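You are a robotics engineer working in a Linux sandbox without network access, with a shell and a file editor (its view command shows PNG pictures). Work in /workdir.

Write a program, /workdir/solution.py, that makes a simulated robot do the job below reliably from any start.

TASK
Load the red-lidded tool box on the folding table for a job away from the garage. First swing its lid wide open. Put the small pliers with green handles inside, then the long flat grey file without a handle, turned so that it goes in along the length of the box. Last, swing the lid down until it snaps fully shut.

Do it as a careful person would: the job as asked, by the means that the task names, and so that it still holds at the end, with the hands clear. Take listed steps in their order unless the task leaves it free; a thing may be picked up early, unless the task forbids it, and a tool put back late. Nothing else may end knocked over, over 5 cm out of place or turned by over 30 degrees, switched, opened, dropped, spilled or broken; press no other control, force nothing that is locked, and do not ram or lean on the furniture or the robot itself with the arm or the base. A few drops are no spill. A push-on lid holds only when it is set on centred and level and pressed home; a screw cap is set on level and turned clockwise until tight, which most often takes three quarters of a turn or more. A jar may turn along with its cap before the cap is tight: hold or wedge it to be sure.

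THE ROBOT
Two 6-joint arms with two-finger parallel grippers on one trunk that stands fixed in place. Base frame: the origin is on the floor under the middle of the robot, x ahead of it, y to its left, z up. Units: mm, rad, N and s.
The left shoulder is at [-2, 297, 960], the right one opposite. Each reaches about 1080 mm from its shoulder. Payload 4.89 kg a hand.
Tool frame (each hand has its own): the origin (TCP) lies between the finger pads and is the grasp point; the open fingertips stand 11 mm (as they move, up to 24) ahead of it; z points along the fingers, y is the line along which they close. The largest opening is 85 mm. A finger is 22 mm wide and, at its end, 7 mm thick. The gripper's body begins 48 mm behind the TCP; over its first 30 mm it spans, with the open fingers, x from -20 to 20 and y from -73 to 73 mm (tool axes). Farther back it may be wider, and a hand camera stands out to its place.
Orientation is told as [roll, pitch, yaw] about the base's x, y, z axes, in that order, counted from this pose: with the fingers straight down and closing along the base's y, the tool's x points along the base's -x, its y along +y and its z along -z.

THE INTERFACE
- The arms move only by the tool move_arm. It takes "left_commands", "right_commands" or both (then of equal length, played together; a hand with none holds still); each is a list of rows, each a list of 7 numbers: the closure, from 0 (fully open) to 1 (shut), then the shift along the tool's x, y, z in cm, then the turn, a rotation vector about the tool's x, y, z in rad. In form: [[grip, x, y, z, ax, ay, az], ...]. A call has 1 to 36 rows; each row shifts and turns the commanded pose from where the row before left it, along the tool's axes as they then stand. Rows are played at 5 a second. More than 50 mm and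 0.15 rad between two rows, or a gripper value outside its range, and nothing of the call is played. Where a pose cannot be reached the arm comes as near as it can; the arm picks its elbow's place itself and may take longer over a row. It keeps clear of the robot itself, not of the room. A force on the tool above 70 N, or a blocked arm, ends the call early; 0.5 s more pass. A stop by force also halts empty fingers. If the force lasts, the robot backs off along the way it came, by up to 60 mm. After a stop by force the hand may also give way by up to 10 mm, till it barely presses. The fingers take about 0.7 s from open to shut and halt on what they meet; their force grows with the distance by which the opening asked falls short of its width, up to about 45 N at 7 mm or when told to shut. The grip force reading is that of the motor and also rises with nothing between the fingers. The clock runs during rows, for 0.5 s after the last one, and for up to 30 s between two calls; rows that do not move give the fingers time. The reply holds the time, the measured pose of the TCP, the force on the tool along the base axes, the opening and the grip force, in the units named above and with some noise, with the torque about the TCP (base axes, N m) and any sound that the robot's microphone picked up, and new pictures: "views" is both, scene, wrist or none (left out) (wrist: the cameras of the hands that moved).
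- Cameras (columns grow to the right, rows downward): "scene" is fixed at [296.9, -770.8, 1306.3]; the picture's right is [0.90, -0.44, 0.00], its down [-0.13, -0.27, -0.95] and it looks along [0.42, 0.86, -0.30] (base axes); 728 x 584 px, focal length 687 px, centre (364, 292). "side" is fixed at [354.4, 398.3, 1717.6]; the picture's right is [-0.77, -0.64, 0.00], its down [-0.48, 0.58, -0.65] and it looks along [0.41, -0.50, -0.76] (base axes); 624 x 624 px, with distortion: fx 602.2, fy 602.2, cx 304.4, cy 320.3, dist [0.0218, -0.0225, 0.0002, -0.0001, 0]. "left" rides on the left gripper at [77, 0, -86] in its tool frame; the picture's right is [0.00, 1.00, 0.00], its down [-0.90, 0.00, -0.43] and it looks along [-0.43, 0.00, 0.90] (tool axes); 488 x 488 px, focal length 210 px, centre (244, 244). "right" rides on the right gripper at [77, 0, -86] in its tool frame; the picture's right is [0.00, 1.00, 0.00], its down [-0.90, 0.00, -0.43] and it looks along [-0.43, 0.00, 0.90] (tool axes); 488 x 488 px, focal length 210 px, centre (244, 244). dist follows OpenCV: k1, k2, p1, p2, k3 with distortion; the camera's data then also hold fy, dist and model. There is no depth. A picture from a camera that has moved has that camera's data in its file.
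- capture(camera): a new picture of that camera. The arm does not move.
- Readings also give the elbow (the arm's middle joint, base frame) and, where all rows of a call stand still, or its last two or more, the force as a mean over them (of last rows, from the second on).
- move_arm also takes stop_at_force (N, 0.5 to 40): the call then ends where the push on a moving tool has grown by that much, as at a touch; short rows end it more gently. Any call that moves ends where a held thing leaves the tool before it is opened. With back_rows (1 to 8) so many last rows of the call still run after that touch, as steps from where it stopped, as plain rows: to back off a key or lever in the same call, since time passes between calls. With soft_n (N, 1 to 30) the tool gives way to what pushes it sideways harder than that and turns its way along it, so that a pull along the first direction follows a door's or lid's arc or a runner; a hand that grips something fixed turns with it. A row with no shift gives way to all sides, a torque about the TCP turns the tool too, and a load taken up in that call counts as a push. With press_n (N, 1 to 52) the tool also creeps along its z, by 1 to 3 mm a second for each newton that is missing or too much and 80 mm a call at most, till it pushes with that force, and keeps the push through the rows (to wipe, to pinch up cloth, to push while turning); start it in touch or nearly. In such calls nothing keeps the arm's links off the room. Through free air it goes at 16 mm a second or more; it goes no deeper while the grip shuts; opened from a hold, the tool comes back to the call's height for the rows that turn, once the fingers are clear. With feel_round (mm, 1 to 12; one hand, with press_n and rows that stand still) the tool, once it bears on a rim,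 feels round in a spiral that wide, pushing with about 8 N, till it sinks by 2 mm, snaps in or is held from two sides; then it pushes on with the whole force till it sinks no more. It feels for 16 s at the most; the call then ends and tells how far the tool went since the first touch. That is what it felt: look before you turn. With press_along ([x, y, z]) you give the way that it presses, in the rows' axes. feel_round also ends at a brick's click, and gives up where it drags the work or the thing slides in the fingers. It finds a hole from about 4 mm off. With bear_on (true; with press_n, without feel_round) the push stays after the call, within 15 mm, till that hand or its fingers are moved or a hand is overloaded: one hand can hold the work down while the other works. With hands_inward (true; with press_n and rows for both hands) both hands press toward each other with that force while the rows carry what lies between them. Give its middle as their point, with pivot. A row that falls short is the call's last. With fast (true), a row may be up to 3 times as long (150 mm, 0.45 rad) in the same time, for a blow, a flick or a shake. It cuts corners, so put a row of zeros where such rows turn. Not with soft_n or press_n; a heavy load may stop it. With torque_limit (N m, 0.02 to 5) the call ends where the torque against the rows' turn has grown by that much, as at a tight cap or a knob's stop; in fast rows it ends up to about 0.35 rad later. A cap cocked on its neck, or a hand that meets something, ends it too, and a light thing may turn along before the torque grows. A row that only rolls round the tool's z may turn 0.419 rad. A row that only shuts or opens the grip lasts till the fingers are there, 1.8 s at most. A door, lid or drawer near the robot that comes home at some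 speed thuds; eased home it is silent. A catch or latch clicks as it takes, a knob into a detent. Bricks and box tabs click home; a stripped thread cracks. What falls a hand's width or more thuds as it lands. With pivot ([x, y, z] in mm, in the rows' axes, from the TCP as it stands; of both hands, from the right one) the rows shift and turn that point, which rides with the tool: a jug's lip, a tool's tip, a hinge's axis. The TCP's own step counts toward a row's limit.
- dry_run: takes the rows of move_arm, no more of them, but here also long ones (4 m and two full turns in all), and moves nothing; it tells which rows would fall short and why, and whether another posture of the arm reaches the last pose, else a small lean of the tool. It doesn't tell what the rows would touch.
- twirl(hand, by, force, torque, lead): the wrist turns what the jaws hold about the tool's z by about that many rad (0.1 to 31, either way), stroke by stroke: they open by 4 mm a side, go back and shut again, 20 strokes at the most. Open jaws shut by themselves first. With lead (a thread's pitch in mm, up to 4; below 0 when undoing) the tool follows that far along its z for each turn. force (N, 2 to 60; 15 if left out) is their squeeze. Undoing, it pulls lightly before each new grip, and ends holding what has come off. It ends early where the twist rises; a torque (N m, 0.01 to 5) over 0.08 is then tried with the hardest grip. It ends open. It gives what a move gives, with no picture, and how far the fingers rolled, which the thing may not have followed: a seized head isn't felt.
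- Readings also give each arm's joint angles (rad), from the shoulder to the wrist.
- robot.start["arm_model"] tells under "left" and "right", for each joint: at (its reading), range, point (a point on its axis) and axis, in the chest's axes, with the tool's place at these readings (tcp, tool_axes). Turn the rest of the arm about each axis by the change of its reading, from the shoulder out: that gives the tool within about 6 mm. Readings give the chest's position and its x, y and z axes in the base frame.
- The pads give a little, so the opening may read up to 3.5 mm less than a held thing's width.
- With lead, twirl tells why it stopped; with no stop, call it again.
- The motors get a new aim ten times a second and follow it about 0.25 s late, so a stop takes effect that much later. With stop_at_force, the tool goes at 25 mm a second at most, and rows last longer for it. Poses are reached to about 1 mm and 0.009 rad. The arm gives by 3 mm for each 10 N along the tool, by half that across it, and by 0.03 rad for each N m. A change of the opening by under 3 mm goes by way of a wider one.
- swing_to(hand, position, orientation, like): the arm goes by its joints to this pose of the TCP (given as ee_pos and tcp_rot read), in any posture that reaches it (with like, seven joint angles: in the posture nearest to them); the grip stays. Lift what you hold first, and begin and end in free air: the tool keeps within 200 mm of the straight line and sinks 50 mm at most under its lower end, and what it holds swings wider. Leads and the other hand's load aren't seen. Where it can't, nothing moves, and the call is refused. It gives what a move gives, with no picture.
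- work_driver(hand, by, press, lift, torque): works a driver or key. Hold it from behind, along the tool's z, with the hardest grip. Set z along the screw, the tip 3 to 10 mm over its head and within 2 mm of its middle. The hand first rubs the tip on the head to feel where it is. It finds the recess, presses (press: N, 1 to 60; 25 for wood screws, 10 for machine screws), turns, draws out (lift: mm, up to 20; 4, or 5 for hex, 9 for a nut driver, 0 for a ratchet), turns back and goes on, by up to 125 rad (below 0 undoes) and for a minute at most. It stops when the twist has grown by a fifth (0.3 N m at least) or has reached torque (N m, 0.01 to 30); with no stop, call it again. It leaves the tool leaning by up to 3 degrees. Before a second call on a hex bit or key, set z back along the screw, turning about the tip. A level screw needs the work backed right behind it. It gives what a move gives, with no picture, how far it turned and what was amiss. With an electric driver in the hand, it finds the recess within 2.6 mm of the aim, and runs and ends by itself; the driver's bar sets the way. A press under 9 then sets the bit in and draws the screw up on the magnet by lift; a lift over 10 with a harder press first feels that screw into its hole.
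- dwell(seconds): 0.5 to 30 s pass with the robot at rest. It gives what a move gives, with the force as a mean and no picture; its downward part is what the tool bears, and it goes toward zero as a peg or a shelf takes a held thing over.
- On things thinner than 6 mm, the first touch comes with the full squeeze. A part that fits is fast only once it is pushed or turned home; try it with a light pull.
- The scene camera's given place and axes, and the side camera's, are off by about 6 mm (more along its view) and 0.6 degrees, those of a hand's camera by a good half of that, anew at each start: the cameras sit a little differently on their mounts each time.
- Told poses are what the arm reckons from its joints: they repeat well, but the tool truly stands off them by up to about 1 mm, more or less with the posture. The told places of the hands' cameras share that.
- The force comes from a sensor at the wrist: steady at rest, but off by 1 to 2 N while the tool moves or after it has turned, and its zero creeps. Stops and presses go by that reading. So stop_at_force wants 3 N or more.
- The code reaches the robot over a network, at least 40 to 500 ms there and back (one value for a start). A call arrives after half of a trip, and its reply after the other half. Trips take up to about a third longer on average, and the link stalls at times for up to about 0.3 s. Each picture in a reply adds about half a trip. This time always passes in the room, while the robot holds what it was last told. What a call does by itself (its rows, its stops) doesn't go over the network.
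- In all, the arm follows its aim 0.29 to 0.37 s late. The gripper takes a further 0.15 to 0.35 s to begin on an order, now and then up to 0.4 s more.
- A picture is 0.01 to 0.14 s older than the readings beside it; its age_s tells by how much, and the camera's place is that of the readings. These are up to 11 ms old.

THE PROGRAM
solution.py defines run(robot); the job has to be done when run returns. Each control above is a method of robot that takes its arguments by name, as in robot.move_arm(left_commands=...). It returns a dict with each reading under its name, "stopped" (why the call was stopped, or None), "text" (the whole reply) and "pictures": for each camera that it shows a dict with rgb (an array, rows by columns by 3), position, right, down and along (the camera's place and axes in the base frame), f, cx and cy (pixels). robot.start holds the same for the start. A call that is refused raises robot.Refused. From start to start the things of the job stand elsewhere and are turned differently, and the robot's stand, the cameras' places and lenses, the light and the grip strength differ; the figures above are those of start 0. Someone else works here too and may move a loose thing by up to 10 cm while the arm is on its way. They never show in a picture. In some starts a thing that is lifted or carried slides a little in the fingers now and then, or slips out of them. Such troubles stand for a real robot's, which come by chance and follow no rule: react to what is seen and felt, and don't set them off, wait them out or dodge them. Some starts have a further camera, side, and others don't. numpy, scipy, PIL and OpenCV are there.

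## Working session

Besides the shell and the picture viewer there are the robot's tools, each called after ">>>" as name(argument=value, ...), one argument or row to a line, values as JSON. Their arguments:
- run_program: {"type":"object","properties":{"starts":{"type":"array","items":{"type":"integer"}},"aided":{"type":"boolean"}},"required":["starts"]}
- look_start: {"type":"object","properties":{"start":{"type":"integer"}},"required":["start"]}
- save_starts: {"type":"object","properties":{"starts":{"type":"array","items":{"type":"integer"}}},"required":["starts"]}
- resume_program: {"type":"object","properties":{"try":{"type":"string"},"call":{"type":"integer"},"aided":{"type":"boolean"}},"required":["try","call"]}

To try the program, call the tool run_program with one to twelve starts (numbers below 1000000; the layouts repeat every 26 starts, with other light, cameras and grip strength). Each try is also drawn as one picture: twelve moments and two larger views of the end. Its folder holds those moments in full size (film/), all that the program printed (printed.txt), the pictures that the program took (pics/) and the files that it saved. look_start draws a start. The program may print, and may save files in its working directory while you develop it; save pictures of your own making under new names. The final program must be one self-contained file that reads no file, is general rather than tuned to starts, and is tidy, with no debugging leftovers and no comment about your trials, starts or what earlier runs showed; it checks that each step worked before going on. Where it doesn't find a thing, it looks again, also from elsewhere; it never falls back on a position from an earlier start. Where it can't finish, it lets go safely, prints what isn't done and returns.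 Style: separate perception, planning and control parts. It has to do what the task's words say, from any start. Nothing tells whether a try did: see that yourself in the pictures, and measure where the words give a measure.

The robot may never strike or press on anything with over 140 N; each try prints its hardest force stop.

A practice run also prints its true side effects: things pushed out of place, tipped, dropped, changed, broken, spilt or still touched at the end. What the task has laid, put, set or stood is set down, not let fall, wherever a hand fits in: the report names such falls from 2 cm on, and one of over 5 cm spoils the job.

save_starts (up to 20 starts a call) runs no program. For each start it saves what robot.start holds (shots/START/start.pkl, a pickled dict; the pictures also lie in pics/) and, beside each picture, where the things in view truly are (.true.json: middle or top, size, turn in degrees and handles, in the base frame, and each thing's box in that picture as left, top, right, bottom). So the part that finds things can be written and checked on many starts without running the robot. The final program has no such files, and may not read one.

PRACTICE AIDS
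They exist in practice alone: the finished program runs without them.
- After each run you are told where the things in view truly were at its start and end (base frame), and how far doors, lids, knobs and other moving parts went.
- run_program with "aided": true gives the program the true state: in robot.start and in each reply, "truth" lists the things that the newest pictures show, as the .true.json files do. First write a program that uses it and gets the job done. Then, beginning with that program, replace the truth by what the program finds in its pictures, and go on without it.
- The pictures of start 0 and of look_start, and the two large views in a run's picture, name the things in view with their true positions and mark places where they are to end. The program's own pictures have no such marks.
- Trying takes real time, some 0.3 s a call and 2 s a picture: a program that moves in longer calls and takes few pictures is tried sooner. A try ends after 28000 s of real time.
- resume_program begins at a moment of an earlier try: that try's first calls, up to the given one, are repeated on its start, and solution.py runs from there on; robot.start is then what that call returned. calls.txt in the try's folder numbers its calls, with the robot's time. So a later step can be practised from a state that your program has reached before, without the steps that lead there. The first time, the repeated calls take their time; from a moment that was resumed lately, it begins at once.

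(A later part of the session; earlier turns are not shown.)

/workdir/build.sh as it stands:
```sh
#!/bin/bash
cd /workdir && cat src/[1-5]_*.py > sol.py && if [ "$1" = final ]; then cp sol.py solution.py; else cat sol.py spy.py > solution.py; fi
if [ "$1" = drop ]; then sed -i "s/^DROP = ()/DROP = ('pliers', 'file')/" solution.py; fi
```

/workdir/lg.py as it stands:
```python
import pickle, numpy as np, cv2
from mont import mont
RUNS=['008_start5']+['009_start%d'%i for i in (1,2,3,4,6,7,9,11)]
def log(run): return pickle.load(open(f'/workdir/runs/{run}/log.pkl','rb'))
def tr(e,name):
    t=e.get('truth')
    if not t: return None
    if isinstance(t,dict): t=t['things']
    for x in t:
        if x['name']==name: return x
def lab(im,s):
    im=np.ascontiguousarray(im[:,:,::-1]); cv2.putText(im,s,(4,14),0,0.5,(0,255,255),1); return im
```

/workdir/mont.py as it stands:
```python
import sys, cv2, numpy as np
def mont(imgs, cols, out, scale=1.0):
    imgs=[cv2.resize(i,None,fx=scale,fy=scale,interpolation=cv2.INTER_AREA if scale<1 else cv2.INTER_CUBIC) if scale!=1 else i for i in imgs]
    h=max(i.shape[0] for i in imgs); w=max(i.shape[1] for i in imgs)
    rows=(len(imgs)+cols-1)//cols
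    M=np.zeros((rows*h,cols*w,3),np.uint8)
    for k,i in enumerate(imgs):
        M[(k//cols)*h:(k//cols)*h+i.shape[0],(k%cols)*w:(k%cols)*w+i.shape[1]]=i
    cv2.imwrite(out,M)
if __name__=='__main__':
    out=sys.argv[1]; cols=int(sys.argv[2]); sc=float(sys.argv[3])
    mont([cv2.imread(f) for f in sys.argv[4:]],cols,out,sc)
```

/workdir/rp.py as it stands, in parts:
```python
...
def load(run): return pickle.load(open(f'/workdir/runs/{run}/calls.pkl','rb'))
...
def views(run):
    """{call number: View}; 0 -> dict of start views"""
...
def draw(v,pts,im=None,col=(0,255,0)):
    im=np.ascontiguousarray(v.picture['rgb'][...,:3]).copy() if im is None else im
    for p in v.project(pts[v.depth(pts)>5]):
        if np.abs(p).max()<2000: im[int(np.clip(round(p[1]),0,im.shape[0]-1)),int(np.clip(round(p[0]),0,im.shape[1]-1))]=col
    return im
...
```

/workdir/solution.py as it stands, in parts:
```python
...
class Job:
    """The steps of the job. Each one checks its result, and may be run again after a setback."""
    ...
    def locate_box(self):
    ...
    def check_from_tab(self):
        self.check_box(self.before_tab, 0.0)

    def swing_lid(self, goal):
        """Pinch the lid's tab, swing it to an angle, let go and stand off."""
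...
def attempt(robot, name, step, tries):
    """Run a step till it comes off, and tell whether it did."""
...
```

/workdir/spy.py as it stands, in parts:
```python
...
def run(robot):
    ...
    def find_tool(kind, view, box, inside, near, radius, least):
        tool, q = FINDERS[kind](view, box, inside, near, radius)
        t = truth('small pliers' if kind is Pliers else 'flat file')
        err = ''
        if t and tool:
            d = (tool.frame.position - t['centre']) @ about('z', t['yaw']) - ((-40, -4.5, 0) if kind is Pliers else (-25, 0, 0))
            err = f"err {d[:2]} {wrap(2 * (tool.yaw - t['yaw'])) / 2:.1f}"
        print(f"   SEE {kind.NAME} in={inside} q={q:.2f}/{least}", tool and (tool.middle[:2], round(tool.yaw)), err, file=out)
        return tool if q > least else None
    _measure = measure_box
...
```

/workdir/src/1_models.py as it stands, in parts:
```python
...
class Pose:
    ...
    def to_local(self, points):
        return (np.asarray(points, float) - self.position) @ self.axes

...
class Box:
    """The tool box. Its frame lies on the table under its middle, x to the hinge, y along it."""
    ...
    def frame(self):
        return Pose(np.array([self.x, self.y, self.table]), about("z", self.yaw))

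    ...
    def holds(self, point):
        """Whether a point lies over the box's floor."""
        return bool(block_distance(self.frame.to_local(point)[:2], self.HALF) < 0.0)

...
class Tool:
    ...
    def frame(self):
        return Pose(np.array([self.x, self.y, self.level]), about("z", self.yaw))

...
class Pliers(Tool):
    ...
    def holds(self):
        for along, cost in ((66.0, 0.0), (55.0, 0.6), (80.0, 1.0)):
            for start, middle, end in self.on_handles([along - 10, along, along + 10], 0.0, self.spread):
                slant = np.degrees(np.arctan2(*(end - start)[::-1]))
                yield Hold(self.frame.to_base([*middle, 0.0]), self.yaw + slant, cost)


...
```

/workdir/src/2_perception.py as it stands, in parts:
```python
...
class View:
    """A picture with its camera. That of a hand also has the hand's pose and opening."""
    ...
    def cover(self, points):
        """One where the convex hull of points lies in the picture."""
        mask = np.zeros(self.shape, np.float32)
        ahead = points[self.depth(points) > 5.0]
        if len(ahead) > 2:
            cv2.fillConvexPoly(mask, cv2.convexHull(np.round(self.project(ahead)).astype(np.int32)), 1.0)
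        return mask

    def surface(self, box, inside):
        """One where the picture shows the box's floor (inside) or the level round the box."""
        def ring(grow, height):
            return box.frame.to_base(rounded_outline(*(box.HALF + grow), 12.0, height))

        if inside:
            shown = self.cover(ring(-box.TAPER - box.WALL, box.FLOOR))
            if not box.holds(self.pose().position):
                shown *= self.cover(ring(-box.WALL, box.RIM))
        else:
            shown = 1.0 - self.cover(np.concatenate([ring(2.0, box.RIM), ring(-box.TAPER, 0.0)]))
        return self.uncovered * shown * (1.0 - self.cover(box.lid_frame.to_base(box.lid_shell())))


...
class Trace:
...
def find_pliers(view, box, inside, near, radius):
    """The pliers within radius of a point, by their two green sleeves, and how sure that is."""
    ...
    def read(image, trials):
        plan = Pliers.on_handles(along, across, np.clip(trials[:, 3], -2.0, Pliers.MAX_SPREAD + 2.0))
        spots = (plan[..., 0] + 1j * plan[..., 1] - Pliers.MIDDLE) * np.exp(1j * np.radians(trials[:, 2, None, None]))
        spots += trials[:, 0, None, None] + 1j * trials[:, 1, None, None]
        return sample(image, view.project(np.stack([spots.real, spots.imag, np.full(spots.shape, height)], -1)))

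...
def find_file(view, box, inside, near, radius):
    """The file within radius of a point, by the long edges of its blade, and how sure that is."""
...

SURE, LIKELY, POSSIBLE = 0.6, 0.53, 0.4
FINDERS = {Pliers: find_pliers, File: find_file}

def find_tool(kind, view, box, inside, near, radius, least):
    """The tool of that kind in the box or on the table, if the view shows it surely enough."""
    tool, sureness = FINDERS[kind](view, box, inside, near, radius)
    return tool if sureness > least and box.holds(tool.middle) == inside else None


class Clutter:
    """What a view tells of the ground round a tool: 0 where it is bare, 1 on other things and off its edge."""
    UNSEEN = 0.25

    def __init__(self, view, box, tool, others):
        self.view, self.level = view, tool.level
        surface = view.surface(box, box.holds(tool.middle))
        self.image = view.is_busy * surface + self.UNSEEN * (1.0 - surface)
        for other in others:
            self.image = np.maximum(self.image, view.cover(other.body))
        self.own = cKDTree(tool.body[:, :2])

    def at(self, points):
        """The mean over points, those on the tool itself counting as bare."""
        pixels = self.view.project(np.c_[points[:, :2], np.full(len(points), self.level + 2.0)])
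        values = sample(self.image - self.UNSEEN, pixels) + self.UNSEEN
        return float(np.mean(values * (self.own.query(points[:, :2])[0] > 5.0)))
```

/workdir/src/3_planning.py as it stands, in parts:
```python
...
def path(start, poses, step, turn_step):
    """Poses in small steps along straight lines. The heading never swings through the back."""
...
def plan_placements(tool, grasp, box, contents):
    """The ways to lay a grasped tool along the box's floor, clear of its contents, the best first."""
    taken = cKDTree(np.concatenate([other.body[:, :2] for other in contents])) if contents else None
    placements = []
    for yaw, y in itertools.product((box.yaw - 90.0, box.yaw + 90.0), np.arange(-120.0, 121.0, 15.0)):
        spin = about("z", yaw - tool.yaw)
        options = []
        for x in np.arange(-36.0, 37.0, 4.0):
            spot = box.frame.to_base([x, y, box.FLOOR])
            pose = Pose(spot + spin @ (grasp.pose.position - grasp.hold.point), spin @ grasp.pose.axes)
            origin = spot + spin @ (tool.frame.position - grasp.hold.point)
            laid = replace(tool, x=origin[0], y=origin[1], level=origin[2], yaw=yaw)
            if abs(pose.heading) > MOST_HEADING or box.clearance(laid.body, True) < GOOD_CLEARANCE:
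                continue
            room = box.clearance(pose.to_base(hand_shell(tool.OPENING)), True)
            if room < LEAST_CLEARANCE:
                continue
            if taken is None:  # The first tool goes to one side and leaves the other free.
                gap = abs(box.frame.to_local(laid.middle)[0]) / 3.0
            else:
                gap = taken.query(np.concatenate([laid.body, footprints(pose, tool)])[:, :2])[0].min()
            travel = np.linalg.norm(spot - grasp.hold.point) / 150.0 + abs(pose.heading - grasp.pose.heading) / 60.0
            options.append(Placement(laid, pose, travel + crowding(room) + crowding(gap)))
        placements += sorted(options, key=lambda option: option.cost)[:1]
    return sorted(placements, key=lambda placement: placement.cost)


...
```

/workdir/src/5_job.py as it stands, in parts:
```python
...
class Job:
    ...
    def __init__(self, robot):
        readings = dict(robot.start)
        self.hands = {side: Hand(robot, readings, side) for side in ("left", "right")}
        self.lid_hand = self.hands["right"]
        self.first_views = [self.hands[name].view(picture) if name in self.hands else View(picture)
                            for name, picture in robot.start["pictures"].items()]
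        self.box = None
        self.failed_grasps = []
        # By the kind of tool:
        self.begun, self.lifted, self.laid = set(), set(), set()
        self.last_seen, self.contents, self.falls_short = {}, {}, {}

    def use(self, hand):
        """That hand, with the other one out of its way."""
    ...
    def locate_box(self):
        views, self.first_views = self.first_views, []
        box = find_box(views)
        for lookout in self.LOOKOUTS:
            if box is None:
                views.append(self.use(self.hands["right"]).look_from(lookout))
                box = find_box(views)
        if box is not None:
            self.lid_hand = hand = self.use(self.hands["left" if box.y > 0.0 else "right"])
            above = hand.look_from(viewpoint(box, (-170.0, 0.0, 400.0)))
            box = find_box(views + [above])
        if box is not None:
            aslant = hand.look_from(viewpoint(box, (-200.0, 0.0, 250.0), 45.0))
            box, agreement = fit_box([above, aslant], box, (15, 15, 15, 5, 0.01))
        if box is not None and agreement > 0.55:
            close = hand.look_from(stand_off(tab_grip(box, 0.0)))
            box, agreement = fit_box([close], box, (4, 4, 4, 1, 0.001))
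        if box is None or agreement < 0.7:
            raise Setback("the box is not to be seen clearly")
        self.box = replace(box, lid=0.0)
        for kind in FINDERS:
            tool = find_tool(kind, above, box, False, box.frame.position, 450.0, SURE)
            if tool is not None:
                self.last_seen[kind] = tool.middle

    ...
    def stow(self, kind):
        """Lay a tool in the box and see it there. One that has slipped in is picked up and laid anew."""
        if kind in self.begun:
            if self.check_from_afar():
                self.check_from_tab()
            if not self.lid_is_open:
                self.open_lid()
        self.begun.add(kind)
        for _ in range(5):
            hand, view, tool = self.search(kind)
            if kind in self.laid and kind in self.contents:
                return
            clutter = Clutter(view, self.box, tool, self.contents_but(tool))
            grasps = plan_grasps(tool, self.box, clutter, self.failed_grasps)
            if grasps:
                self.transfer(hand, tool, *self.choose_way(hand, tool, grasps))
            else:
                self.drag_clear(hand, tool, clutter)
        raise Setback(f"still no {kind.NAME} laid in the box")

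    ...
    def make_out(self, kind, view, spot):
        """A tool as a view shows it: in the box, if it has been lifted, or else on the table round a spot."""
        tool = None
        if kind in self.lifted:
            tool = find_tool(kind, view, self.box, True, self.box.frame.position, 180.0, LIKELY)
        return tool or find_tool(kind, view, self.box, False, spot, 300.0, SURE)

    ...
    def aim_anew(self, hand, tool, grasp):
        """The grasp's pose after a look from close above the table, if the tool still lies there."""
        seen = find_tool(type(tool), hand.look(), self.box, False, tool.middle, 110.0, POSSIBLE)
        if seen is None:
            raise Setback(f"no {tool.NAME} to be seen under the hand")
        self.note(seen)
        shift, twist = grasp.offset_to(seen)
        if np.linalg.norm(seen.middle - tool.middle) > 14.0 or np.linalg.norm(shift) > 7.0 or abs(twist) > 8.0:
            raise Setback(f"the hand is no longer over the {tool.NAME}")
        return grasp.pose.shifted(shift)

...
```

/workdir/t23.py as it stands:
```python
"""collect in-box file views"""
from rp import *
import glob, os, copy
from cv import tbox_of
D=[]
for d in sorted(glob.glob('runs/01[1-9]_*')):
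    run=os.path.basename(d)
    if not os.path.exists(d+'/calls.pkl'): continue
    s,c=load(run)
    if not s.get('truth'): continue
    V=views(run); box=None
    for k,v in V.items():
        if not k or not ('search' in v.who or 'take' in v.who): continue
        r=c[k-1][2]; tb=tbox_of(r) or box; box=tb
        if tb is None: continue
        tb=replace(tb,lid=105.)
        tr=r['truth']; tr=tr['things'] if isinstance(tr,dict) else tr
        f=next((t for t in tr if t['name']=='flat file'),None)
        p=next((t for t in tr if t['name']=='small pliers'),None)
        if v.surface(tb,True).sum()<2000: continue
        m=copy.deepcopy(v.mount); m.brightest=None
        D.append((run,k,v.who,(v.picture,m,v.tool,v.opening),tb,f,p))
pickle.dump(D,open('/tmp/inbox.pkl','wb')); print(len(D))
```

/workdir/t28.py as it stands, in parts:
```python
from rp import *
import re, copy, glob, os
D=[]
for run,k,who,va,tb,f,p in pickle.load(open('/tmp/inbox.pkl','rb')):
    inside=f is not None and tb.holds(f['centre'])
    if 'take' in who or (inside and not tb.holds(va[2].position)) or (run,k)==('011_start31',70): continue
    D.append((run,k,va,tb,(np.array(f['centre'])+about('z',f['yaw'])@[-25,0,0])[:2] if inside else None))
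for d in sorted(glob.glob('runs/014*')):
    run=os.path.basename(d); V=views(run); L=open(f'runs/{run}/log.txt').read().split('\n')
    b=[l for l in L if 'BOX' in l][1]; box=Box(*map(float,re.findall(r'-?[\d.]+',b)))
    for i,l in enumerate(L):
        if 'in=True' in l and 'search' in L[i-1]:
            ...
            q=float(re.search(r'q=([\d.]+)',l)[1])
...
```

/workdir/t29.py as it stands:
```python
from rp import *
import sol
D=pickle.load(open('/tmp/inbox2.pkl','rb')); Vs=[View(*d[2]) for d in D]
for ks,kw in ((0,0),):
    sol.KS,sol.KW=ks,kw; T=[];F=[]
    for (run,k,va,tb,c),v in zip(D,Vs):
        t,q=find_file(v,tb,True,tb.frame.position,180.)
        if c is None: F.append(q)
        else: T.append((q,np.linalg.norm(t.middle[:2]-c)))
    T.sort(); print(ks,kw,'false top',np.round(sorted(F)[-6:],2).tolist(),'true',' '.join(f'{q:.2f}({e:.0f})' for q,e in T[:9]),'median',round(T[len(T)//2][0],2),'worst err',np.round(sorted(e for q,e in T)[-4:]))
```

```bash
cd /workdir; F='s/stow.//; s/stopped in row \([0-9]*\) (\w* hand): the/STOP\1/; s/array//'; echo == 43; sed -n '/thud/,$p' runs/015_start43/log.txt | sed "$F" | cut -c1-170 | grep -v "capture" | head -48; echo == 41;  grep "SEE file" runs/015_start41/log.txt | sed "$F" | cut -c1-120 | head -9; echo == 34; grep "SEE\|/drag \|touch" runs/015_start34/log.txt | sed "$F" | cut -c1-120 | sed -n 6,28p
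```

```text
== 43
46 transfer/carry/set_opening t=97.2 l n=4 p=[736.3, -47.4, 922.6] F=[-0.4, 0.2, -0.3] o=21.6  ['heard: thud']
47 transfer/set_opening t=98.8 l n=4 p=[736.3, -47.4, 922.6] F=[-0.3, 0.0, -0.7] o=21.6  
48 transfer t=99.9 l n=2 p=[736.2, -47.6, 923.5] F=[0.4, -0.4, -0.6] o=21.6  
49 check_from_afar/check_box/use/park t=104.3 l n=18 p=[381.3, 378.9, 1251.4] F=[1.4, -3.1, -2.0] o=21.6  
50 check_from_afar/check_box/look_from t=107.5 r n=12 p=[673.3, -123.8, 1139.7] F=[-0.4, 0.8, 0.5] o=85.1  
   BOX [ 802.6 -122.   739.4    0.5  105. ] err [-1.6 -0.  -0.6 -0.5  0. ] tab [-1.6 -1.4 -0.6] | old [-0.7 -0.2 -0.6 -0.2] tab [-0.7 -0.8 -0.6]
52 search/can_reach dry_run every row is in reach
53 search/look_from t=110.3 r n=8 p=[788.0, -46.1, 939.9] F=[0.0, 0.5, 1.7] o=85.1  
   SEE pliers in=True q=0.88/0.53 (([707.4, -34.9]), 91) err [ 0.9 16. ] 2.2
55 check_from_afar/check_box/look_from t=118.4 r n=8 p=[674.2, -124.7, 1139.6] F=[0.2, 0.9, 0.7] o=85.1  
   BOX [ 802.1 -121.3  739.4    0.5  105. ] err [-2.1  0.7 -0.6 -0.5  0. ] tab [-2.1 -0.9 -0.6] | old [-0.7 -0.2 -0.6 -0.2] tab [-0.7 -0.8 -0.6]
57 search/use/park t=122.0 r n=12 p=[379.5, -378.7, 1250.3] F=[-0.2, 1.5, 1.9] o=85.1  
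58 search/can_reach dry_run every row is in reach
59 search/look_from t=126.5 l n=18 p=[787.4, -32.8, 940.4] F=[0.4, -2.3, -1.0] o=85.1  
   SEE pliers in=True q=0.89/0.53 (([707.5, -32.5]), -93) err [135.2  16.3] -1.9
61 check_from_afar/check_box/use/park t=136.3 l n=18 p=[381.1, 380.8, 1248.4] F=[0.8, -3.0, -1.2] o=85.1  
62 check_from_afar/check_box/look_from t=139.5 r n=12 p=[674.2, -124.8, 1139.8] F=[-0.2, 0.7, 1.2] o=85.1  
   BOX [ 802.1 -121.7  739.4    0.6  105. ] err [-2.1  0.3 -0.6 -0.4  0. ] tab [-2.1 -0.9 -0.6] | old [-0.7 -0.2 -0.6 -0.2] tab [-0.7 -0.8 -0.6]
64 search/can_reach dry_run every row is in reach
65 search/look_from t=142.4 r n=8 p=[787.5, -31.3, 939.5] F=[-0.9, 0.8, 2.2] o=85.1  
   SEE pliers in=True q=0.45/0.53 (([747.1, -33.1]), -79) err [133.9  -6.9] 12.3
   SEE pliers in=False q=0.00/0.6 None 
67 search/can_reach dry_run every row is in reach
68 search/look_from t=145.1 r n=7 p=[640.6, 96.1, 1005.2] F=[-0.3, 0.9, 2.1] o=85.1  
   SEE pliers in=True q=0.00/0.53 None 
   SEE pliers in=False q=0.00/0.6 None 
70 search/can_reach dry_run every row is in reach
71 search/look_from t=147.6 r n=7 p=[603.2, -124.7, 1003.0] F=[-0.3, 1.5, 2.3] o=85.1  
   SEE pliers in=True q=0.00/0.53 None 
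   SEE pliers in=False q=0.00/0.6 None 
73 search/can_reach dry_run every row is in reach
74 search/look_from t=150.1 r n=7 p=[646.5, -345.0, 1004.2] F=[0.0, 1.2, 2.0] o=85.1  
   SEE pliers in=True q=0.00/0.53 None 
   SEE pliers in=False q=0.00/0.6 None 
76 search/can_reach dry_run right hand would fall short: row 5 (row 5: joint 3 at its end (1 is at the shoulder); short by 87.0 mm and 0.0 rad; no clear posture reaches t
77 search/can_reach dry_run every row is in reach
78 search/look_from t=152.9 r n=8 p=[788.0, -122.4, 938.7] F=[-0.2, 0.0, 1.9] o=85.1  
   SEE pliers in=True q=0.39/0.53 (([744.7, -24.8]), -80) err [142.5  -6.4] 10.6
   SEE pliers in=False q=0.00/0.6 None 
80 check_from_afar/check_box/look_from t=155.6 r n=8 p=[674.1, -123.8, 1140.2] F=[0.1, 0.3, 1.0] o=85.1  
   BOX [ 802.3 -121.8  739.4    0.6  105. ] err [-1.9  0.2 -0.6 -0.4  0. ] tab [-1.9 -1.  -0.6] | old [-0.7 -0.2 -0.6 -0.2] tab [-0.7 -0.8 -0.6]
82 search/can_reach dry_run every row is in reach
83 search/look_from t=158.4 r n=8 p=[787.4, -32.0, 938.8] F=[-0.6, 1.1, 1.6] o=85.1  
   SEE pliers in=True q=0.45/0.53 (([735.7, -36.8]), 86) err [-0.5 -6.9] -2.5
   SEE pliers in=False q=0.00/0.6 None 
85 search/can_reach dry_run every row is in reach
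86 search/look_from t=161.0 r n=7 p=[640.5, 95.9, 1005.0] F=[-0.7, 0.8, 1.4] o=85.1  
   SEE pliers in=True q=0.00/0.53 None 
== 41
   SEE file in=False q=0.88/0.6 (([629.3,  34.2]), 90) err [ 0.8 -2.2] 1.2
   SEE file in=False q=0.69/0.6 (([630.7,  36.8]), 91) err [-2.8 -0.8] 2.3
   SEE file in=False q=0.86/0.6 (([624.5,  37.1]), 91) err [-0.1 -0.5] 0.7
   SEE file in=False q=0.84/0.4 (([625.7,  37.6]), 90) err [-0.6  0.7] -0.2
   SEE file in=True q=0.31/0.53 (([ 796.4, -308.7]), 76) err [151.7 110. ] -17.0
   SEE file in=False q=0.21/0.6 (([ 656.6, -455.8]), 120) err [291.2 -37.4] 27.4
   SEE file in=True q=0.31/0.53 (([ 791.9, -259.8]), 88) err [102.6 108. ] -4.7
   SEE file in=False q=0.35/0.6 (([524.8,  31.1]), 96) err [-201.9 -143.6] 3.4
   SEE file in=True q=0.50/0.53 (([ 761.1, -177.6]), 92) err [18.8 81.6] -0.5
== 34
   SEE pliers in=True q=0.83/0.53 (([727.5, -81.1]), 78) err [2.2 1.1] -0.7
44 transfer/take/touch t=94.3 r n=8 p=[745.2, -84.0, 770.5] F=[-0.1, 0.0, 0.9] o=21.5 STOP8 force on the tool changed by
50 transfer/carry/carry/set_down/touch t=110.9 r n=9 p=[746.4, -90.4, 771.5] F=[0.0, 0.3, 1.1] o=12.8 STOP9 force on the
   SEE pliers in=True q=0.89/0.53 (([728.5, -90.3]), 89) err [2.8 1. ] -0.5
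   SEE file in=False q=0.83/0.6 (([577.6,  84.9]), 95) err [ 0.9 -2.7] 1.0
   SEE file in=False q=0.76/0.4 (([579.6,  86.5]), 94) err [-0.6 -0.6] -0.2
65 transfer/take/touch t=139.6 r n=8 p=[579.8, 85.2, 762.9] F=[-0.2, -0.3, 1.1] o=37.5 STOP8 force on the tool changed b
   SEE file in=True q=0.65/0.53 (([ 703.2, -133.5]), 96) err [-0.5  0.9] -0.4
81 drag_clear/touch t=175.0 r n=8 p=[712.5, -133.6, 779.6] F=[0.4, -0.3, 0.7] o=50.5 STOP5 force on the tool changed by 
82 drag_clear/drag t=179.5 r n=18 p=[762.8, -174.3, 779.6] F=[-3.0, 0.2, 9.0] o=50.8  
   SEE file in=True q=0.88/0.53 (([ 696.9, -134.1]), 91) err [0.1 0.7] -0.9
90 drag_clear/touch t=197.8 r n=8 p=[702.3, -133.5, 772.1] F=[0.3, 0.5, 1.0] o=50.5 STOP8 force on the tool changed by a
91 drag_clear/drag t=201.8 r n=16 p=[761.8, -133.8, 772.5] F=[-4.6, -0.5, 9.4] o=50.5  
   SEE file in=True q=0.73/0.53 (([ 752.2, -134.3]), 91) err [-0.8 -2.4] 0.1
101 transfer/take/touch t=221.4 r n=8 p=[752.6, -133.7, 779.3] F=[-0.6, -0.3, 0.8] o=38.5 STOP5 force on the tool change
   SEE file in=True q=0.79/0.53 (([ 752.2, -134.3]), 91) err [-0.8 -1.3] -0.2
116 transfer/take/touch t=253.0 r n=8 p=[752.1, -134.5, 779.1] F=[0.1, -0.2, 0.6] o=38.5 STOP5 force on the tool changed
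   SEE file in=True q=0.77/0.53 (([ 753.2, -134.2]), 92) err [-0.8 -0.4] 1.0
131 transfer/take/touch t=284.1 r n=8 p=[754.3, -148.1, 779.3] F=[-0.2, -0.3, 0.9] o=38.0 STOP5 force on the tool change
   SEE file in=True q=0.83/0.53 (([ 752.6, -134.7]), 90) err [-0.3 -0.9] -0.8
146 transfer/take/touch t=314.9 r n=8 p=[752.6, -120.7, 779.2] F=[-1.0, -0.2, 0.9] o=38.0 STOP4 force on the tool change
   SEE file in=True q=0.84/0.53 (([ 753.2, -133.7]), 92) err [-1.3 -0.4] 0.7
161 transfer/take/touch t=346.4 r n=8 p=[753.7, -147.0, 779.1] F=[-0.8, 0.0, 0.9] o=38.0 STOP4 force on the tool changed
```

```bash
cd /workdir && grep "SEE pliers" runs/015_start43/log.txt | grep -v None | sed 's/array//' | cut -c1-110 | tail -8; python - <<'E'
from rp import *
ims=[]
for run,ks in (('015_start43',(54,66)),('015_start41',None),('015_start49',None)):
    V=views(run); L=open(f'runs/{run}/log.txt').read().split('\n')
    if ks is None:
        idx=[i for i,l in enumerate(L) if 'SEE file in=True' in l]; i=idx[0] if '41' in run else idx[-1]; ks=(int(L[i-1].split()[0]),)
    for k in ks: ims.append(cv2.resize(V[k].picture['rgb'][40:340,30:460,:3],None,fx=1.5,fy=1.5)[...,::-1])
mont(ims,2,'v/a.png')
E
```

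```text
   SEE pliers in=True q=0.45/0.53 (([747.1, -33.1]), -79) err [133.9  -6.9] 12.3
   SEE pliers in=True q=0.39/0.53 (([744.7, -24.8]), -80) err [142.5  -6.4] 10.6
   SEE pliers in=True q=0.45/0.53 (([735.7, -36.8]), 86) err [-0.5 -6.9] -2.5
   SEE pliers in=True q=0.81/0.53 (([697.3, -29.6]), 99) err [ 7.1 17. ] 10.3
   SEE pliers in=True q=0.40/0.53 (([742.5, -25.5]), -83) err [142.2  -7. ] 8.2
   SEE pliers in=True q=0.40/0.53 (([744.9, -25. ]), 78) err [12.6 -6.7] -10.5
   SEE pliers in=True q=0.40/0.53 (([742.5, -29.5]), 81) err [ 7.6 -6.8] -8.3
   SEE pliers in=True q=0.39/0.53 (([740.8, -25.9]), -85) err [142.   -7.5] 6.3
```

View /workdir/v/a.png

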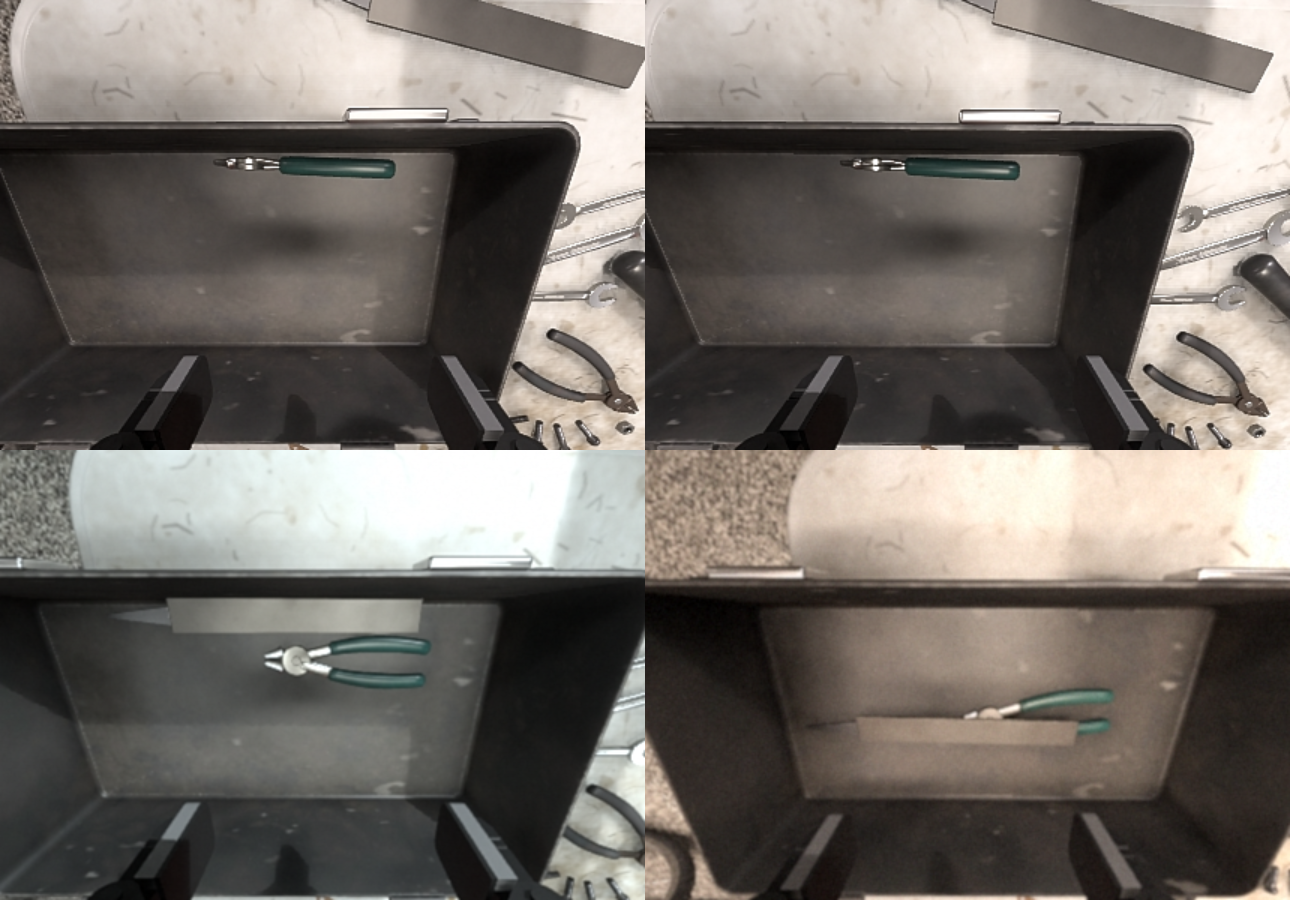

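```bash
cd /workdir && python - <<'E'
p='src/2_perception.py'; s=open(p).read()
s=s.replace('''        """One where the picture shows the box's floor (inside) or the level round the box."""''','''        """One where the picture shows the box's floor and the foot of its walls, or else the level round it."""''')
s=s.replace("shown = self.cover(ring(-box.TAPER - box.WALL, box.FLOOR))","shown = self.cover(ring(-box.WALL, box.FLOOR))")
a=s.index("SURE, LIKELY"); b=s.index("class Clutter")
s=s[:a]+'''# Each finder with the sureness that counts. One sleeve is enough for pliers: they may stand on edge.
FINDERS = {Pliers: (find_pliers, 0.35), File: (find_file, 0.55)}


def find_tool(kind, view, box, inside, near, radius, strictness=1.0):
    """The tool of that kind in the box or on the table, if the view shows it surely enough."""
    finder, least = FINDERS[kind]
    tool, sureness = finder(view, box, inside, near, radius)
    return tool if sureness > strictness * least and box.holds(tool.middle) == inside else None


'''+s[b:]
open(p,'w').write(s)

p='src/3_planning.py'; s=open(p).read()
s=s.replace('''            if taken is None:  # The first tool goes to one side and leaves the other free.
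                gap = abs(box.frame.to_local(laid.middle)[0]) / 3.0''','''            if taken is None:  # The first tool goes to the back and leaves the front free.
                gap = box.frame.to_local(laid.middle)[0] / 3.0''')
open(p,'w').write(s)

p='src/5_job.py'; s=open(p).read()
s=s.replace("box.frame.position, 450.0, SURE)","box.frame.position, 450.0)")
s=s.replace("self.box.frame.position, 180.0, LIKELY)","self.box.frame.position, 180.0)")
s=s.replace("spot, 300.0, SURE)","spot, 300.0)")
s=s.replace("tool.middle, 110.0, POSSIBLE)","tool.middle, 110.0, strictness=0.7)")
s=s.replace('''        self.last_seen, self.contents, self.falls_short = {}, {}, {}
''','''        self.last_seen, self.contents, self.falls_short = {}, {}, {}
        self.tries_inside = dict.fromkeys(FINDERS, 5)
''')
s=s.replace('''            if kind in self.laid and kind in self.contents:
                return
''','''            if kind in self.contents:
                if kind in self.laid:
                    return
                if not self.tries_inside[kind]:
                    print(f"Not laid by hand, but left in the box after a slip: the {kind.NAME}.")
                    return
                self.tries_inside[kind] -= 1
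''')
open(p,'w').write(s)
s=open('spy.py').read()
s=s.replace("def find_tool(kind, view, box, inside, near, radius, least):\n        tool, q = FINDERS[kind](view, box, inside, near, radius)\n","def find_tool(kind, view, box, inside, near, radius, strictness=1.0):\n        tool, q = FINDERS[kind][0](view, box, inside, near, radius); least = round(strictness * FINDERS[kind][1], 2)\n")
s=s.replace("return tool if q > least else None","return tool if q > least and box.holds(tool.middle) == inside else None")
open('spy.py','w').write(s)
E
./build.sh; sed -i "s/'runs\/01\[1-9\]_\*'/'runs\/01[1-9]_*'/" t23.py; python t23.py; python t28.py; python t29.py; cat > t31.py <<'E'
"""best false file / pliers score on the table, with the true one masked out"""
from rp import *
import re, glob, os, sol
F=[];P=[]
for d in sorted(glob.glob('runs/014*')):
    run=os.path.basename(d); V=views(run); L=open(f'runs/{run}/log.txt').read().split('\n')
    b=[l for l in L if 'BOX' in l][1]; box=Box(*map(float,re.findall(r'-?[\d.]+',b)))
    ks=[k for k,v in V.items() if k and 'search' in v.who][:4]
    for k in ks:
        v=V[k]; near=v.tool.position
        t,q=find_file(v,box,False,near,300.)
        if q>0.65:
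            v.uncovered=v.uncovered*(1-cv2.dilate(v.cover(t.body),np.ones((9,9)))); t,q=find_file(v,box,False,near,300.)
        F.append(round(q,2))
        t,q=find_pliers(v,box,False,near,300.)
        if q>0.65:
            v.uncovered=v.uncovered*(1-cv2.dilate(v.cover(t.body),np.ones((9,9)))); t,q=find_pliers(v,box,False,near,300.)
        P.append(round(q,2))
print(sorted(F)[-12:],sorted(P)[-8:],len(F))
E
python t31.py
```

```text
222
196
0 0 false top [0.44, 0.46, 0.46, 0.51, 0.51, 0.51] true 0.63(3) 0.65(1) 0.65(3) 0.68(1) 0.70(4) 0.70(0) 0.70(1) 0.70(1) 0.71(4) median 0.83 worst err [4. 4. 4. 5.]
[0.34, 0.36, 0.37, 0.37, 0.38, 0.38, 0.4, 0.41, 0.42, 0.44, 0.57, 0.61] [0.0, 0.0, 0.0, 0.0, 0.0, 0.0, 0.0, 0.0] 48
```

```bash
cd /workdir && cat > t32.py <<'E'
from rp import *
import re, glob, os
ims=[]
def add(v,t,txt):
    im=np.ascontiguousarray(draw(v,t.body)); cv2.putText(im,txt,(5,20),0,0.6,(255,255,0),2); ims.append(im[:400,:,::-1])
for d in sorted(glob.glob('runs/014*')):
    run=os.path.basename(d); V=views(run); L=open(f'runs/{run}/log.txt').read().split('\n')
    b=[l for l in L if 'BOX' in l][1]; box=Box(*map(float,re.findall(r'-?[\d.]+',b)))
    for k in [k for k,v in V.items() if k and 'search' in v.who][:4]:
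        v=V[k]; near=v.tool.position; t,q=find_file(v,box,False,near,300.); m=''
        if q>0.65:
            v.uncovered=v.uncovered*(1-cv2.dilate(v.cover(t.body),np.ones((9,9)))); t,q=find_file(v,box,False,near,300.); m='masked'
        if q>0.5: add(v,t,f'{run} {k} {q:.2f} {m}')
for run,k,va,tb,c in pickle.load(open('/tmp/inbox2.pkl','rb')):
    if c is None and len(ims)<3 and '015' in run:
        v=View(*va); t,q=find_file(v,tb,True,tb.frame.position,180.)
        if q>0.5: add(v,t,f'{run} {k} {q:.2f}')
mont(ims,3,'v/a.png')
E
python t32.py
```

```text
(no output)
```

View /workdir/v/a.png

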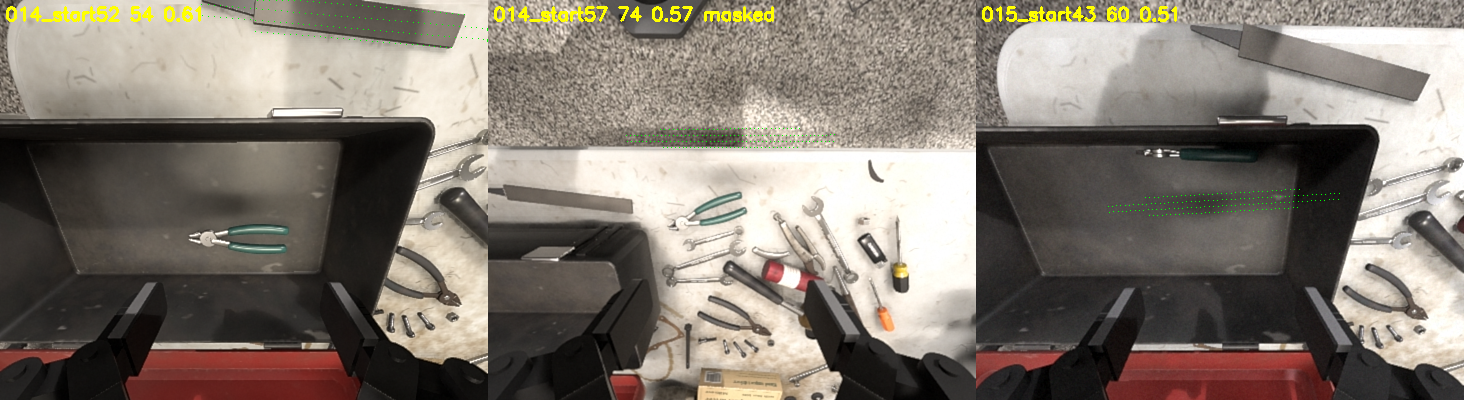

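```bash
cd /workdir && sed -i 's/File: (find_file, 0.55)/File: (find_file, 0.6)/' src/2_perception.py && ./build.sh drop && python -c "import solution" && python t10.py 0 26 | grep -c "NO "; python t10.py 0 26 | grep -o "\-> \[[^]]*\]" | awk 'NR%2==1' | sort | uniq -c
```

```text
0
     26 -> [16.  75.  28.9]
```

>>> run_program(
  starts=[34,41,43,46],
  aided=true,
)

```text
start 34: the program ran to its end; ended at 297 s after 133 calls; force stops 0; side effects: file was dropped, not set down; flat file was let fall 12 cm into its place; picture: runs/016_start34/film.png
truly, at the start (base frame, mm): tool box lid middle [773.0, -152.0, 907.0], turned to -0.0 degrees (shut 0.0, open 105.0); small pliers middle [672.0, 113.0, 746.0], turned 113.0 degrees; tool box middle [775.0, -152.0, 802.0], turned -90.0 degrees; flat file middle [582.0, 61.0, 742.0], turned -86.0 degrees
truly, at the end (base frame, mm): tool box lid middle [774.0, -151.0, 907.0], turned to -0.0 degrees (shut 0.0, open 105.0); small pliers middle [820.0, -49.0, 751.0], turned -90.0 degrees; tool box middle [776.0, -151.0, 802.0], turned -90.0 degrees; flat file middle [760.0, -175.0, 747.0], turned -90.0 degrees
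truly, parts that move: tool box lid turns from 0 (shut) to 105 (open) degrees: -0 at the start, -0 to 105 on the way, -0 at the end; small pliers handle turns from 0 (shut) to -28 (open) degrees: 0 at the start, -1.5 to 0 on the way, -1.2 at the end; circlip pliers handle turns from 0 (shut) to -28 (open) degrees: -0 at the start, -0 to -0 on the way, -0 at the end; grinding disc turns from 0 (shut) to 360 (open) degrees: -0 at the start, -0 to -0 on the way, -0 at the end; locking pliers lever turns from 0 (shut) to -25 (open) degrees: -0 at the start, -0 to -0 on the way, -0 at the end
Trying to lay the pliers in the box: TEST DROP.
Trying to lay the file in the box: TEST DROP.
The box is loaded and shut.

start 41: the program ran to its end; ended at 293 s after 124 calls; force stops 0; side effects: none; picture: runs/016_start41/film.png
truly, at the start (base frame, mm): tool box lid middle [760.0, -180.0, 907.0], turned to -0.0 degrees (shut 0.0, open 105.0); small pliers middle [672.0, 113.0, 746.0], turned 113.0 degrees; tool box middle [761.0, -180.0, 801.0], turned -87.0 degrees; flat file middle [631.0, 10.0, 742.0], turned -91.0 degrees
truly, at the end (base frame, mm): tool box lid middle [761.0, -179.0, 907.0], turned to -0.0 degrees (shut 0.0, open 105.0); small pliers middle [800.0, -73.0, 750.0], turned -86.0 degrees; tool box middle [762.0, -179.0, 801.0], turned -87.0 degrees; flat file middle [749.0, -221.0, 746.0], turned -87.0 degrees
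truly, parts that move: tool box lid turns from 0 (shut) to 105 (open) degrees: -0 at the start, -0 to 105 on the way, -0 at the end; small pliers handle turns from 0 (shut) to -28 (open) degrees: 0 at the start, -1 to 0 on the way, -1 at the end; grinding disc turns from 0 (shut) to 360 (open) degrees: -0 at the start, -0 to -0 on the way, -0 at the end; locking pliers lever turns from 0 (shut) to -25 (open) degrees: -0 at the start, -0 to -0 on the way, -0 at the end; circlip pliers handle turns from 0 (shut) to -28 (open) degrees: -0 at the start, -0 to -0 on the way, -0 at the end
Trying to lay the pliers in the box: TEST DROP.
Trying to lay the file in the box: TEST DROP.
The box is loaded and shut.

start 43: the program ran to its end; ended at 277 s after 129 calls; force stops 0; side effects: file was dropped, not set down; flat file was let fall 15 cm into its place; picture: runs/016_start43/film.png
truly, at the start (base frame, mm): tool box lid middle [803.0, -122.0, 907.0], turned to -0.0 degrees (shut 0.0, open 105.0); small pliers middle [722.0, 163.0, 746.0], turned 113.0 degrees; tool box middle [804.0, -122.0, 801.0], turned -89.0 degrees; flat file middle [630.0, 60.0, 742.0], turned -100.0 degrees
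truly, at the end (base frame, mm): tool box lid middle [803.0, -123.0, 907.0], turned to -0.0 degrees (shut 0.0, open 105.0); small pliers middle [845.0, -20.0, 750.0], turned -89.0 degrees; tool box middle [804.0, -123.0, 801.0], turned -89.0 degrees; flat file middle [788.0, -147.0, 746.0], turned -89.0 degrees
truly, parts that move: tool box lid turns from 0 (shut) to 105 (open) degrees: -0 at the start, -0 to 105 on the way, -0 at the end; small pliers handle turns from 0 (shut) to -28 (open) degrees: 0 at the start, -1.2 to 0 on the way, -0.5 at the end; grinding disc turns from 0 (shut) to 360 (open) degrees: -0 at the start, -0 to -0 on the way, -0 at the end; locking pliers lever turns from 0 (shut) to -25 (open) degrees: -0 at the start, -0 to -0 on the way, -0 at the end; circlip pliers handle turns from 0 (shut) to -28 (open) degrees: -0 at the start, -0 to -0 on the way, -0 at the end
Trying to lay the pliers in the box: TEST DROP.
Trying to lay the file in the box: no file to be seen under the hand.
Trying to lay the file in the box: TEST DROP.
The box is loaded and shut.

start 46: the program ran to its end; ended at 308 s after 137 calls; force stops 0; side effects: file was dropped, not set down; flat file was let fall 15 cm into its place; picture: runs/016_start46/film.png
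truly, at the start (base frame, mm): tool box lid middle [773.0, -103.0, 907.0], turned to -0.0 degrees (shut 0.0, open 105.0); small pliers middle [672.0, 163.0, 746.0], turned 113.0 degrees; tool box middle [775.0, -103.0, 802.0], turned -90.0 degrees; flat file middle [588.0, 22.0, 742.0], turned -92.0 degrees
truly, at the end (base frame, mm): tool box lid middle [776.0, -100.0, 907.0], turned to -0.0 degrees (shut 0.0, open 105.0); small pliers middle [823.0, 4.0, 751.0], turned -89.0 degrees; tool box middle [777.0, -100.0, 802.0], turned -90.0 degrees; flat file middle [764.0, -125.0, 747.0], turned -90.0 degrees
truly, parts that move: tool box lid turns from 0 (shut) to 105 (open) degrees: -0 at the start, -0 to 105 on the way, -0 at the end; small pliers handle turns from 0 (shut) to -28 (open) degrees: 0 at the start, -4.7 to 0 on the way, -4.4 at the end; circlip pliers handle turns from 0 (shut) to -28 (open) degrees: -0 at the start, -0 to -0 on the way, -0 at the end; grinding disc turns from 0 (shut) to 360 (open) degrees: -0 at the start, -0 to -0 on the way, -0 at the end; locking pliers lever turns from 0 (shut) to -25 (open) degrees: -0 at the start, -0 to -0 on the way, -0 at the end
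Trying to lay the pliers in the box: TEST DROP.
Trying to lay the file in the box: TEST DROP.
The box is loaded and shut.
```

```bash
cd /workdir && ./build.sh && python - <<'E'
s=open('solution.py').read()
s=s.replace("DROP = ()\n_run = run","""DROP = ()
def run(robot):
    job = Job(robot)
    job.locate_box()
    for rep in range(2):
        job.swing_lid(14.0); job.box = replace(job.box, lid=3.0)
        job.check_from_tab(); print('after letting go at 14:', job.box.lid)
        if job.box.lid < 0.6:
            job.swing_lid(6.0); job.check_from_tab(); print('after letting go at 6:', job.box.lid)
        print(attempt(robot, 'shut', job.shut_lid, 2), job.box.lid, job.lid_hand.heard_click)
_run = run""")
open('solution.py','w').write(s)
E
```

```text
(no output)
```

>>> run_program(
  starts=[26,41],
  aided=true,
)

```text
start 26: the program ran to its end; ended at 106 s after 57 calls; force stops 0; side effects: none; picture: runs/017_start26/film.png
truly, at the start (base frame, mm): tool box lid middle [823.0, -102.0, 907.0], turned to -0.0 degrees (shut 0.0, open 105.0); small pliers middle [722.0, 163.0, 746.0], turned 113.0 degrees; tool box middle [825.0, -102.0, 802.0], turned -90.0 degrees; flat file middle [625.0, 55.0, 742.0], turned -95.0 degrees
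truly, at the end (base frame, mm): tool box lid middle [824.0, -103.0, 907.0], turned to -0.0 degrees (shut 0.0, open 105.0); small pliers middle [722.0, 163.0, 746.0], turned 113.0 degrees; tool box middle [825.0, -103.0, 802.0], turned -90.0 degrees; flat file middle [625.0, 55.0, 742.0], turned -95.0 degrees; small pliers handle middle [732.0, 179.0, 746.0], turned to 0.0 degrees (shut 0.0, open -28.0); eleven millimetre spanner middle [745.0, 208.0, 744.0], turned -72.0 degrees; fifteen millimetre spanner middle [788.0, 189.0, 745.0], turned 110.0 degrees; thirteen millimetre spanner middle [835.0, 180.0, 744.0], turned 92.0 degrees; flange gasket middle [966.0, 48.0, 740.0], turned 180.0 degrees; cover gasket middle [1001.0, 10.0, 741.0], turned -180.0 degrees
truly, parts that move: tool box lid turns from 0 (shut) to 105 (open) degrees: -0 at the start, -0 to 13.9 on the way, -0 at the end; small pliers handle turns from 0 (shut) to -28 (open) degrees: 0 at the start, 0 to 0 on the way, 0 at the end; circlip pliers handle turns from 0 (shut) to -28 (open) degrees: -0 at the start, -0 to -0 on the way, -0 at the end
after letting go at 14: 0.05485484342944334
after letting go at 6: 0.16428722171515478
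True 0.06127360475741257 False
after letting go at 14: 0.15101264593208713
after letting go at 6: 0.10876906351769602
True 0.056672780544230174 False

start 41: the program ran to its end; ended at 121 s after 57 calls; force stops 0; side effects: none; picture: runs/017_start41/film.png
truly, at the start (base frame, mm): tool box lid middle [760.0, -180.0, 907.0], turned to -0.0 degrees (shut 0.0, open 105.0); small pliers middle [672.0, 113.0, 746.0], turned 113.0 degrees; tool box middle [761.0, -180.0, 801.0], turned -87.0 degrees; flat file middle [631.0, 10.0, 742.0], turned -91.0 degrees
truly, at the end (base frame, mm): tool box lid middle [759.0, -179.0, 907.0], turned to -0.0 degrees (shut 0.0, open 105.0); small pliers middle [672.0, 113.0, 746.0], turned 113.0 degrees; tool box middle [760.0, -179.0, 802.0], turned -88.0 degrees; flat file middle [631.0, 10.0, 742.0], turned -91.0 degrees; small pliers handle middle [682.0, 129.0, 746.0], turned to 0.0 degrees (shut 0.0, open -28.0); eleven millimetre spanner middle [695.0, 158.0, 744.0], turned -72.0 degrees; fifteen millimetre spanner middle [738.0, 139.0, 745.0], turned 110.0 degrees; thirteen millimetre spanner middle [785.0, 130.0, 744.0], turned 92.0 degrees; flange gasket middle [916.0, -2.0, 740.0], turned 180.0 degrees; cover gasket middle [951.0, -40.0, 740.0], turned -180.0 degrees
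truly, parts that move: tool box lid turns from 0 (shut) to 105 (open) degrees: -0 at the start, -0 to 14.1 on the way, -0 at the end; small pliers handle turns from 0 (shut) to -28 (open) degrees: 0 at the start, 0 to 0 on the way, 0 at the end
after letting go at 14: -0.010812277913845182
after letting go at 6: 0.01581554406378933
True 0.006335266362972 False
after letting go at 14: 0.01059713507028007
after letting go at 6: 0.19438339796879434
True 0.010017201765762417 False
```

```bash
cd /workdir && sed 's/stopped in row \([0-9]*\) (\w* hand): the/STOP\1/' runs/017_start26/log.txt | grep "heard\|press_lid" | cut -c1-200 | head -9; echo; grep -h "swing_lid/follow\|swing_lid/touch" runs/014_start*/log.txt | sed 's/stopped in row \([0-9]*\) (\w* hand): the/STOP\1/' | awk '/shut_lid/' | cut -c1-170
```

```text
13 swing_lid/set_opening t=27.4 r n=4 p=[709.5, -101.9, 929.1] F=[-0.7, -0.6, 0.2] o=85.3  ['heard: click']
22 swing_lid/set_opening t=41.4 r n=4 p=[703.8, -102.2, 900.1] F=[-0.4, -0.1, -0.1] o=85.3  ['heard: click']
28 shut_lid/press_lid t=49.9 r n=13 p=[749.1, -102.2, 995.2] F=[6.4, -0.1, -2.4] o=0.0  
29 shut_lid/press_lid/touch t=55.2 r n=24 p=[748.9, -102.4, 943.2] F=[-1.3, -0.3, 2.1] o=0.0 STOP23 force on the tool changed by as much as was asked; the 
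30 shut_lid/press_lid t=57.8 r n=10 p=[625.2, -103.5, 988.8] F=[-3.4, -0.1, 1.3] o=0.0  
38 swing_lid/set_opening t=71.7 r n=4 p=[710.0, -102.7, 929.3] F=[-1.1, 0.3, -0.1] o=85.3  ['heard: click']
47 swing_lid/set_opening t=86.9 r n=4 p=[704.2, -102.8, 899.3] F=[-1.1, -0.4, 0.0] o=85.3  ['heard: click']
53 shut_lid/press_lid t=95.6 r n=13 p=[749.0, -102.5, 994.9] F=[6.3, -0.4, -2.6] o=0.0  
54 shut_lid/press_lid/touch t=100.8 r n=24 p=[749.5, -102.3, 942.9] F=[-0.9, -0.1, 2.2] o=0.0 STOP23 force on the tool changed by as much as was asked; the 

144 shut_lid/swing_lid/follow t=320.2 r n=31 p=[703.9, -99.0, 878.6] F=[-3.0, 0.8, 4.7] o=69.9  ['heard: click']
67 shut_lid/swing_lid/follow t=169.8 r n=31 p=[655.9, -97.9, 879.5] F=[-2.9, 2.2, 5.6] o=70.0  ['heard: click']
86 shut_lid/swing_lid/follow t=223.5 r n=31 p=[653.2, -100.6, 877.7] F=[0.0, 0.9, 4.6] o=69.8  ['heard: click']
67 shut_lid/swing_lid/follow t=162.2 r n=31 p=[653.6, -51.2, 878.6] F=[3.6, -3.8, 8.4] o=70.0  ['heard: click']
67 shut_lid/swing_lid/follow t=155.4 r n=31 p=[704.0, -99.2, 879.2] F=[1.5, -2.6, 3.7] o=70.0  ['heard: click']
219 shut_lid/swing_lid/follow t=460.1 r n=31 p=[703.2, -51.7, 878.8] F=[-4.9, 0.9, 5.5] o=69.9  ['heard: click']
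135 shut_lid/swing_lid/follow t=310.6 r n=31 p=[652.8, -50.2, 877.1] F=[-1.1, -0.4, 0.0] o=69.9  ['heard: click']
68 shut_lid/swing_lid/follow t=160.8 r n=31 p=[655.4, -52.0, 880.8] F=[-2.2, -3.8, 7.0] o=69.9  ['heard: click']
102 shut_lid/swing_lid/follow t=218.3 r n=31 p=[655.1, -149.4, 879.5] F=[-2.5, -5.2, 8.2] o=69.9  ['heard: click']
68 shut_lid/swing_lid/follow t=173.3 r n=31 p=[652.9, -102.3, 878.7] F=[-2.4, -2.4, 3.6] o=69.9  ['heard: click']
67 shut_lid/swing_lid/follow t=151.7 r n=31 p=[706.2, -102.0, 878.9] F=[-6.4, 0.2, 6.2] o=70.0  ['heard: click']
67 shut_lid/swing_lid/follow t=165.8 r n=31 p=[655.5, -99.4, 880.9] F=[-2.1, -1.6, 12.8] o=69.9  ['heard: click']
```

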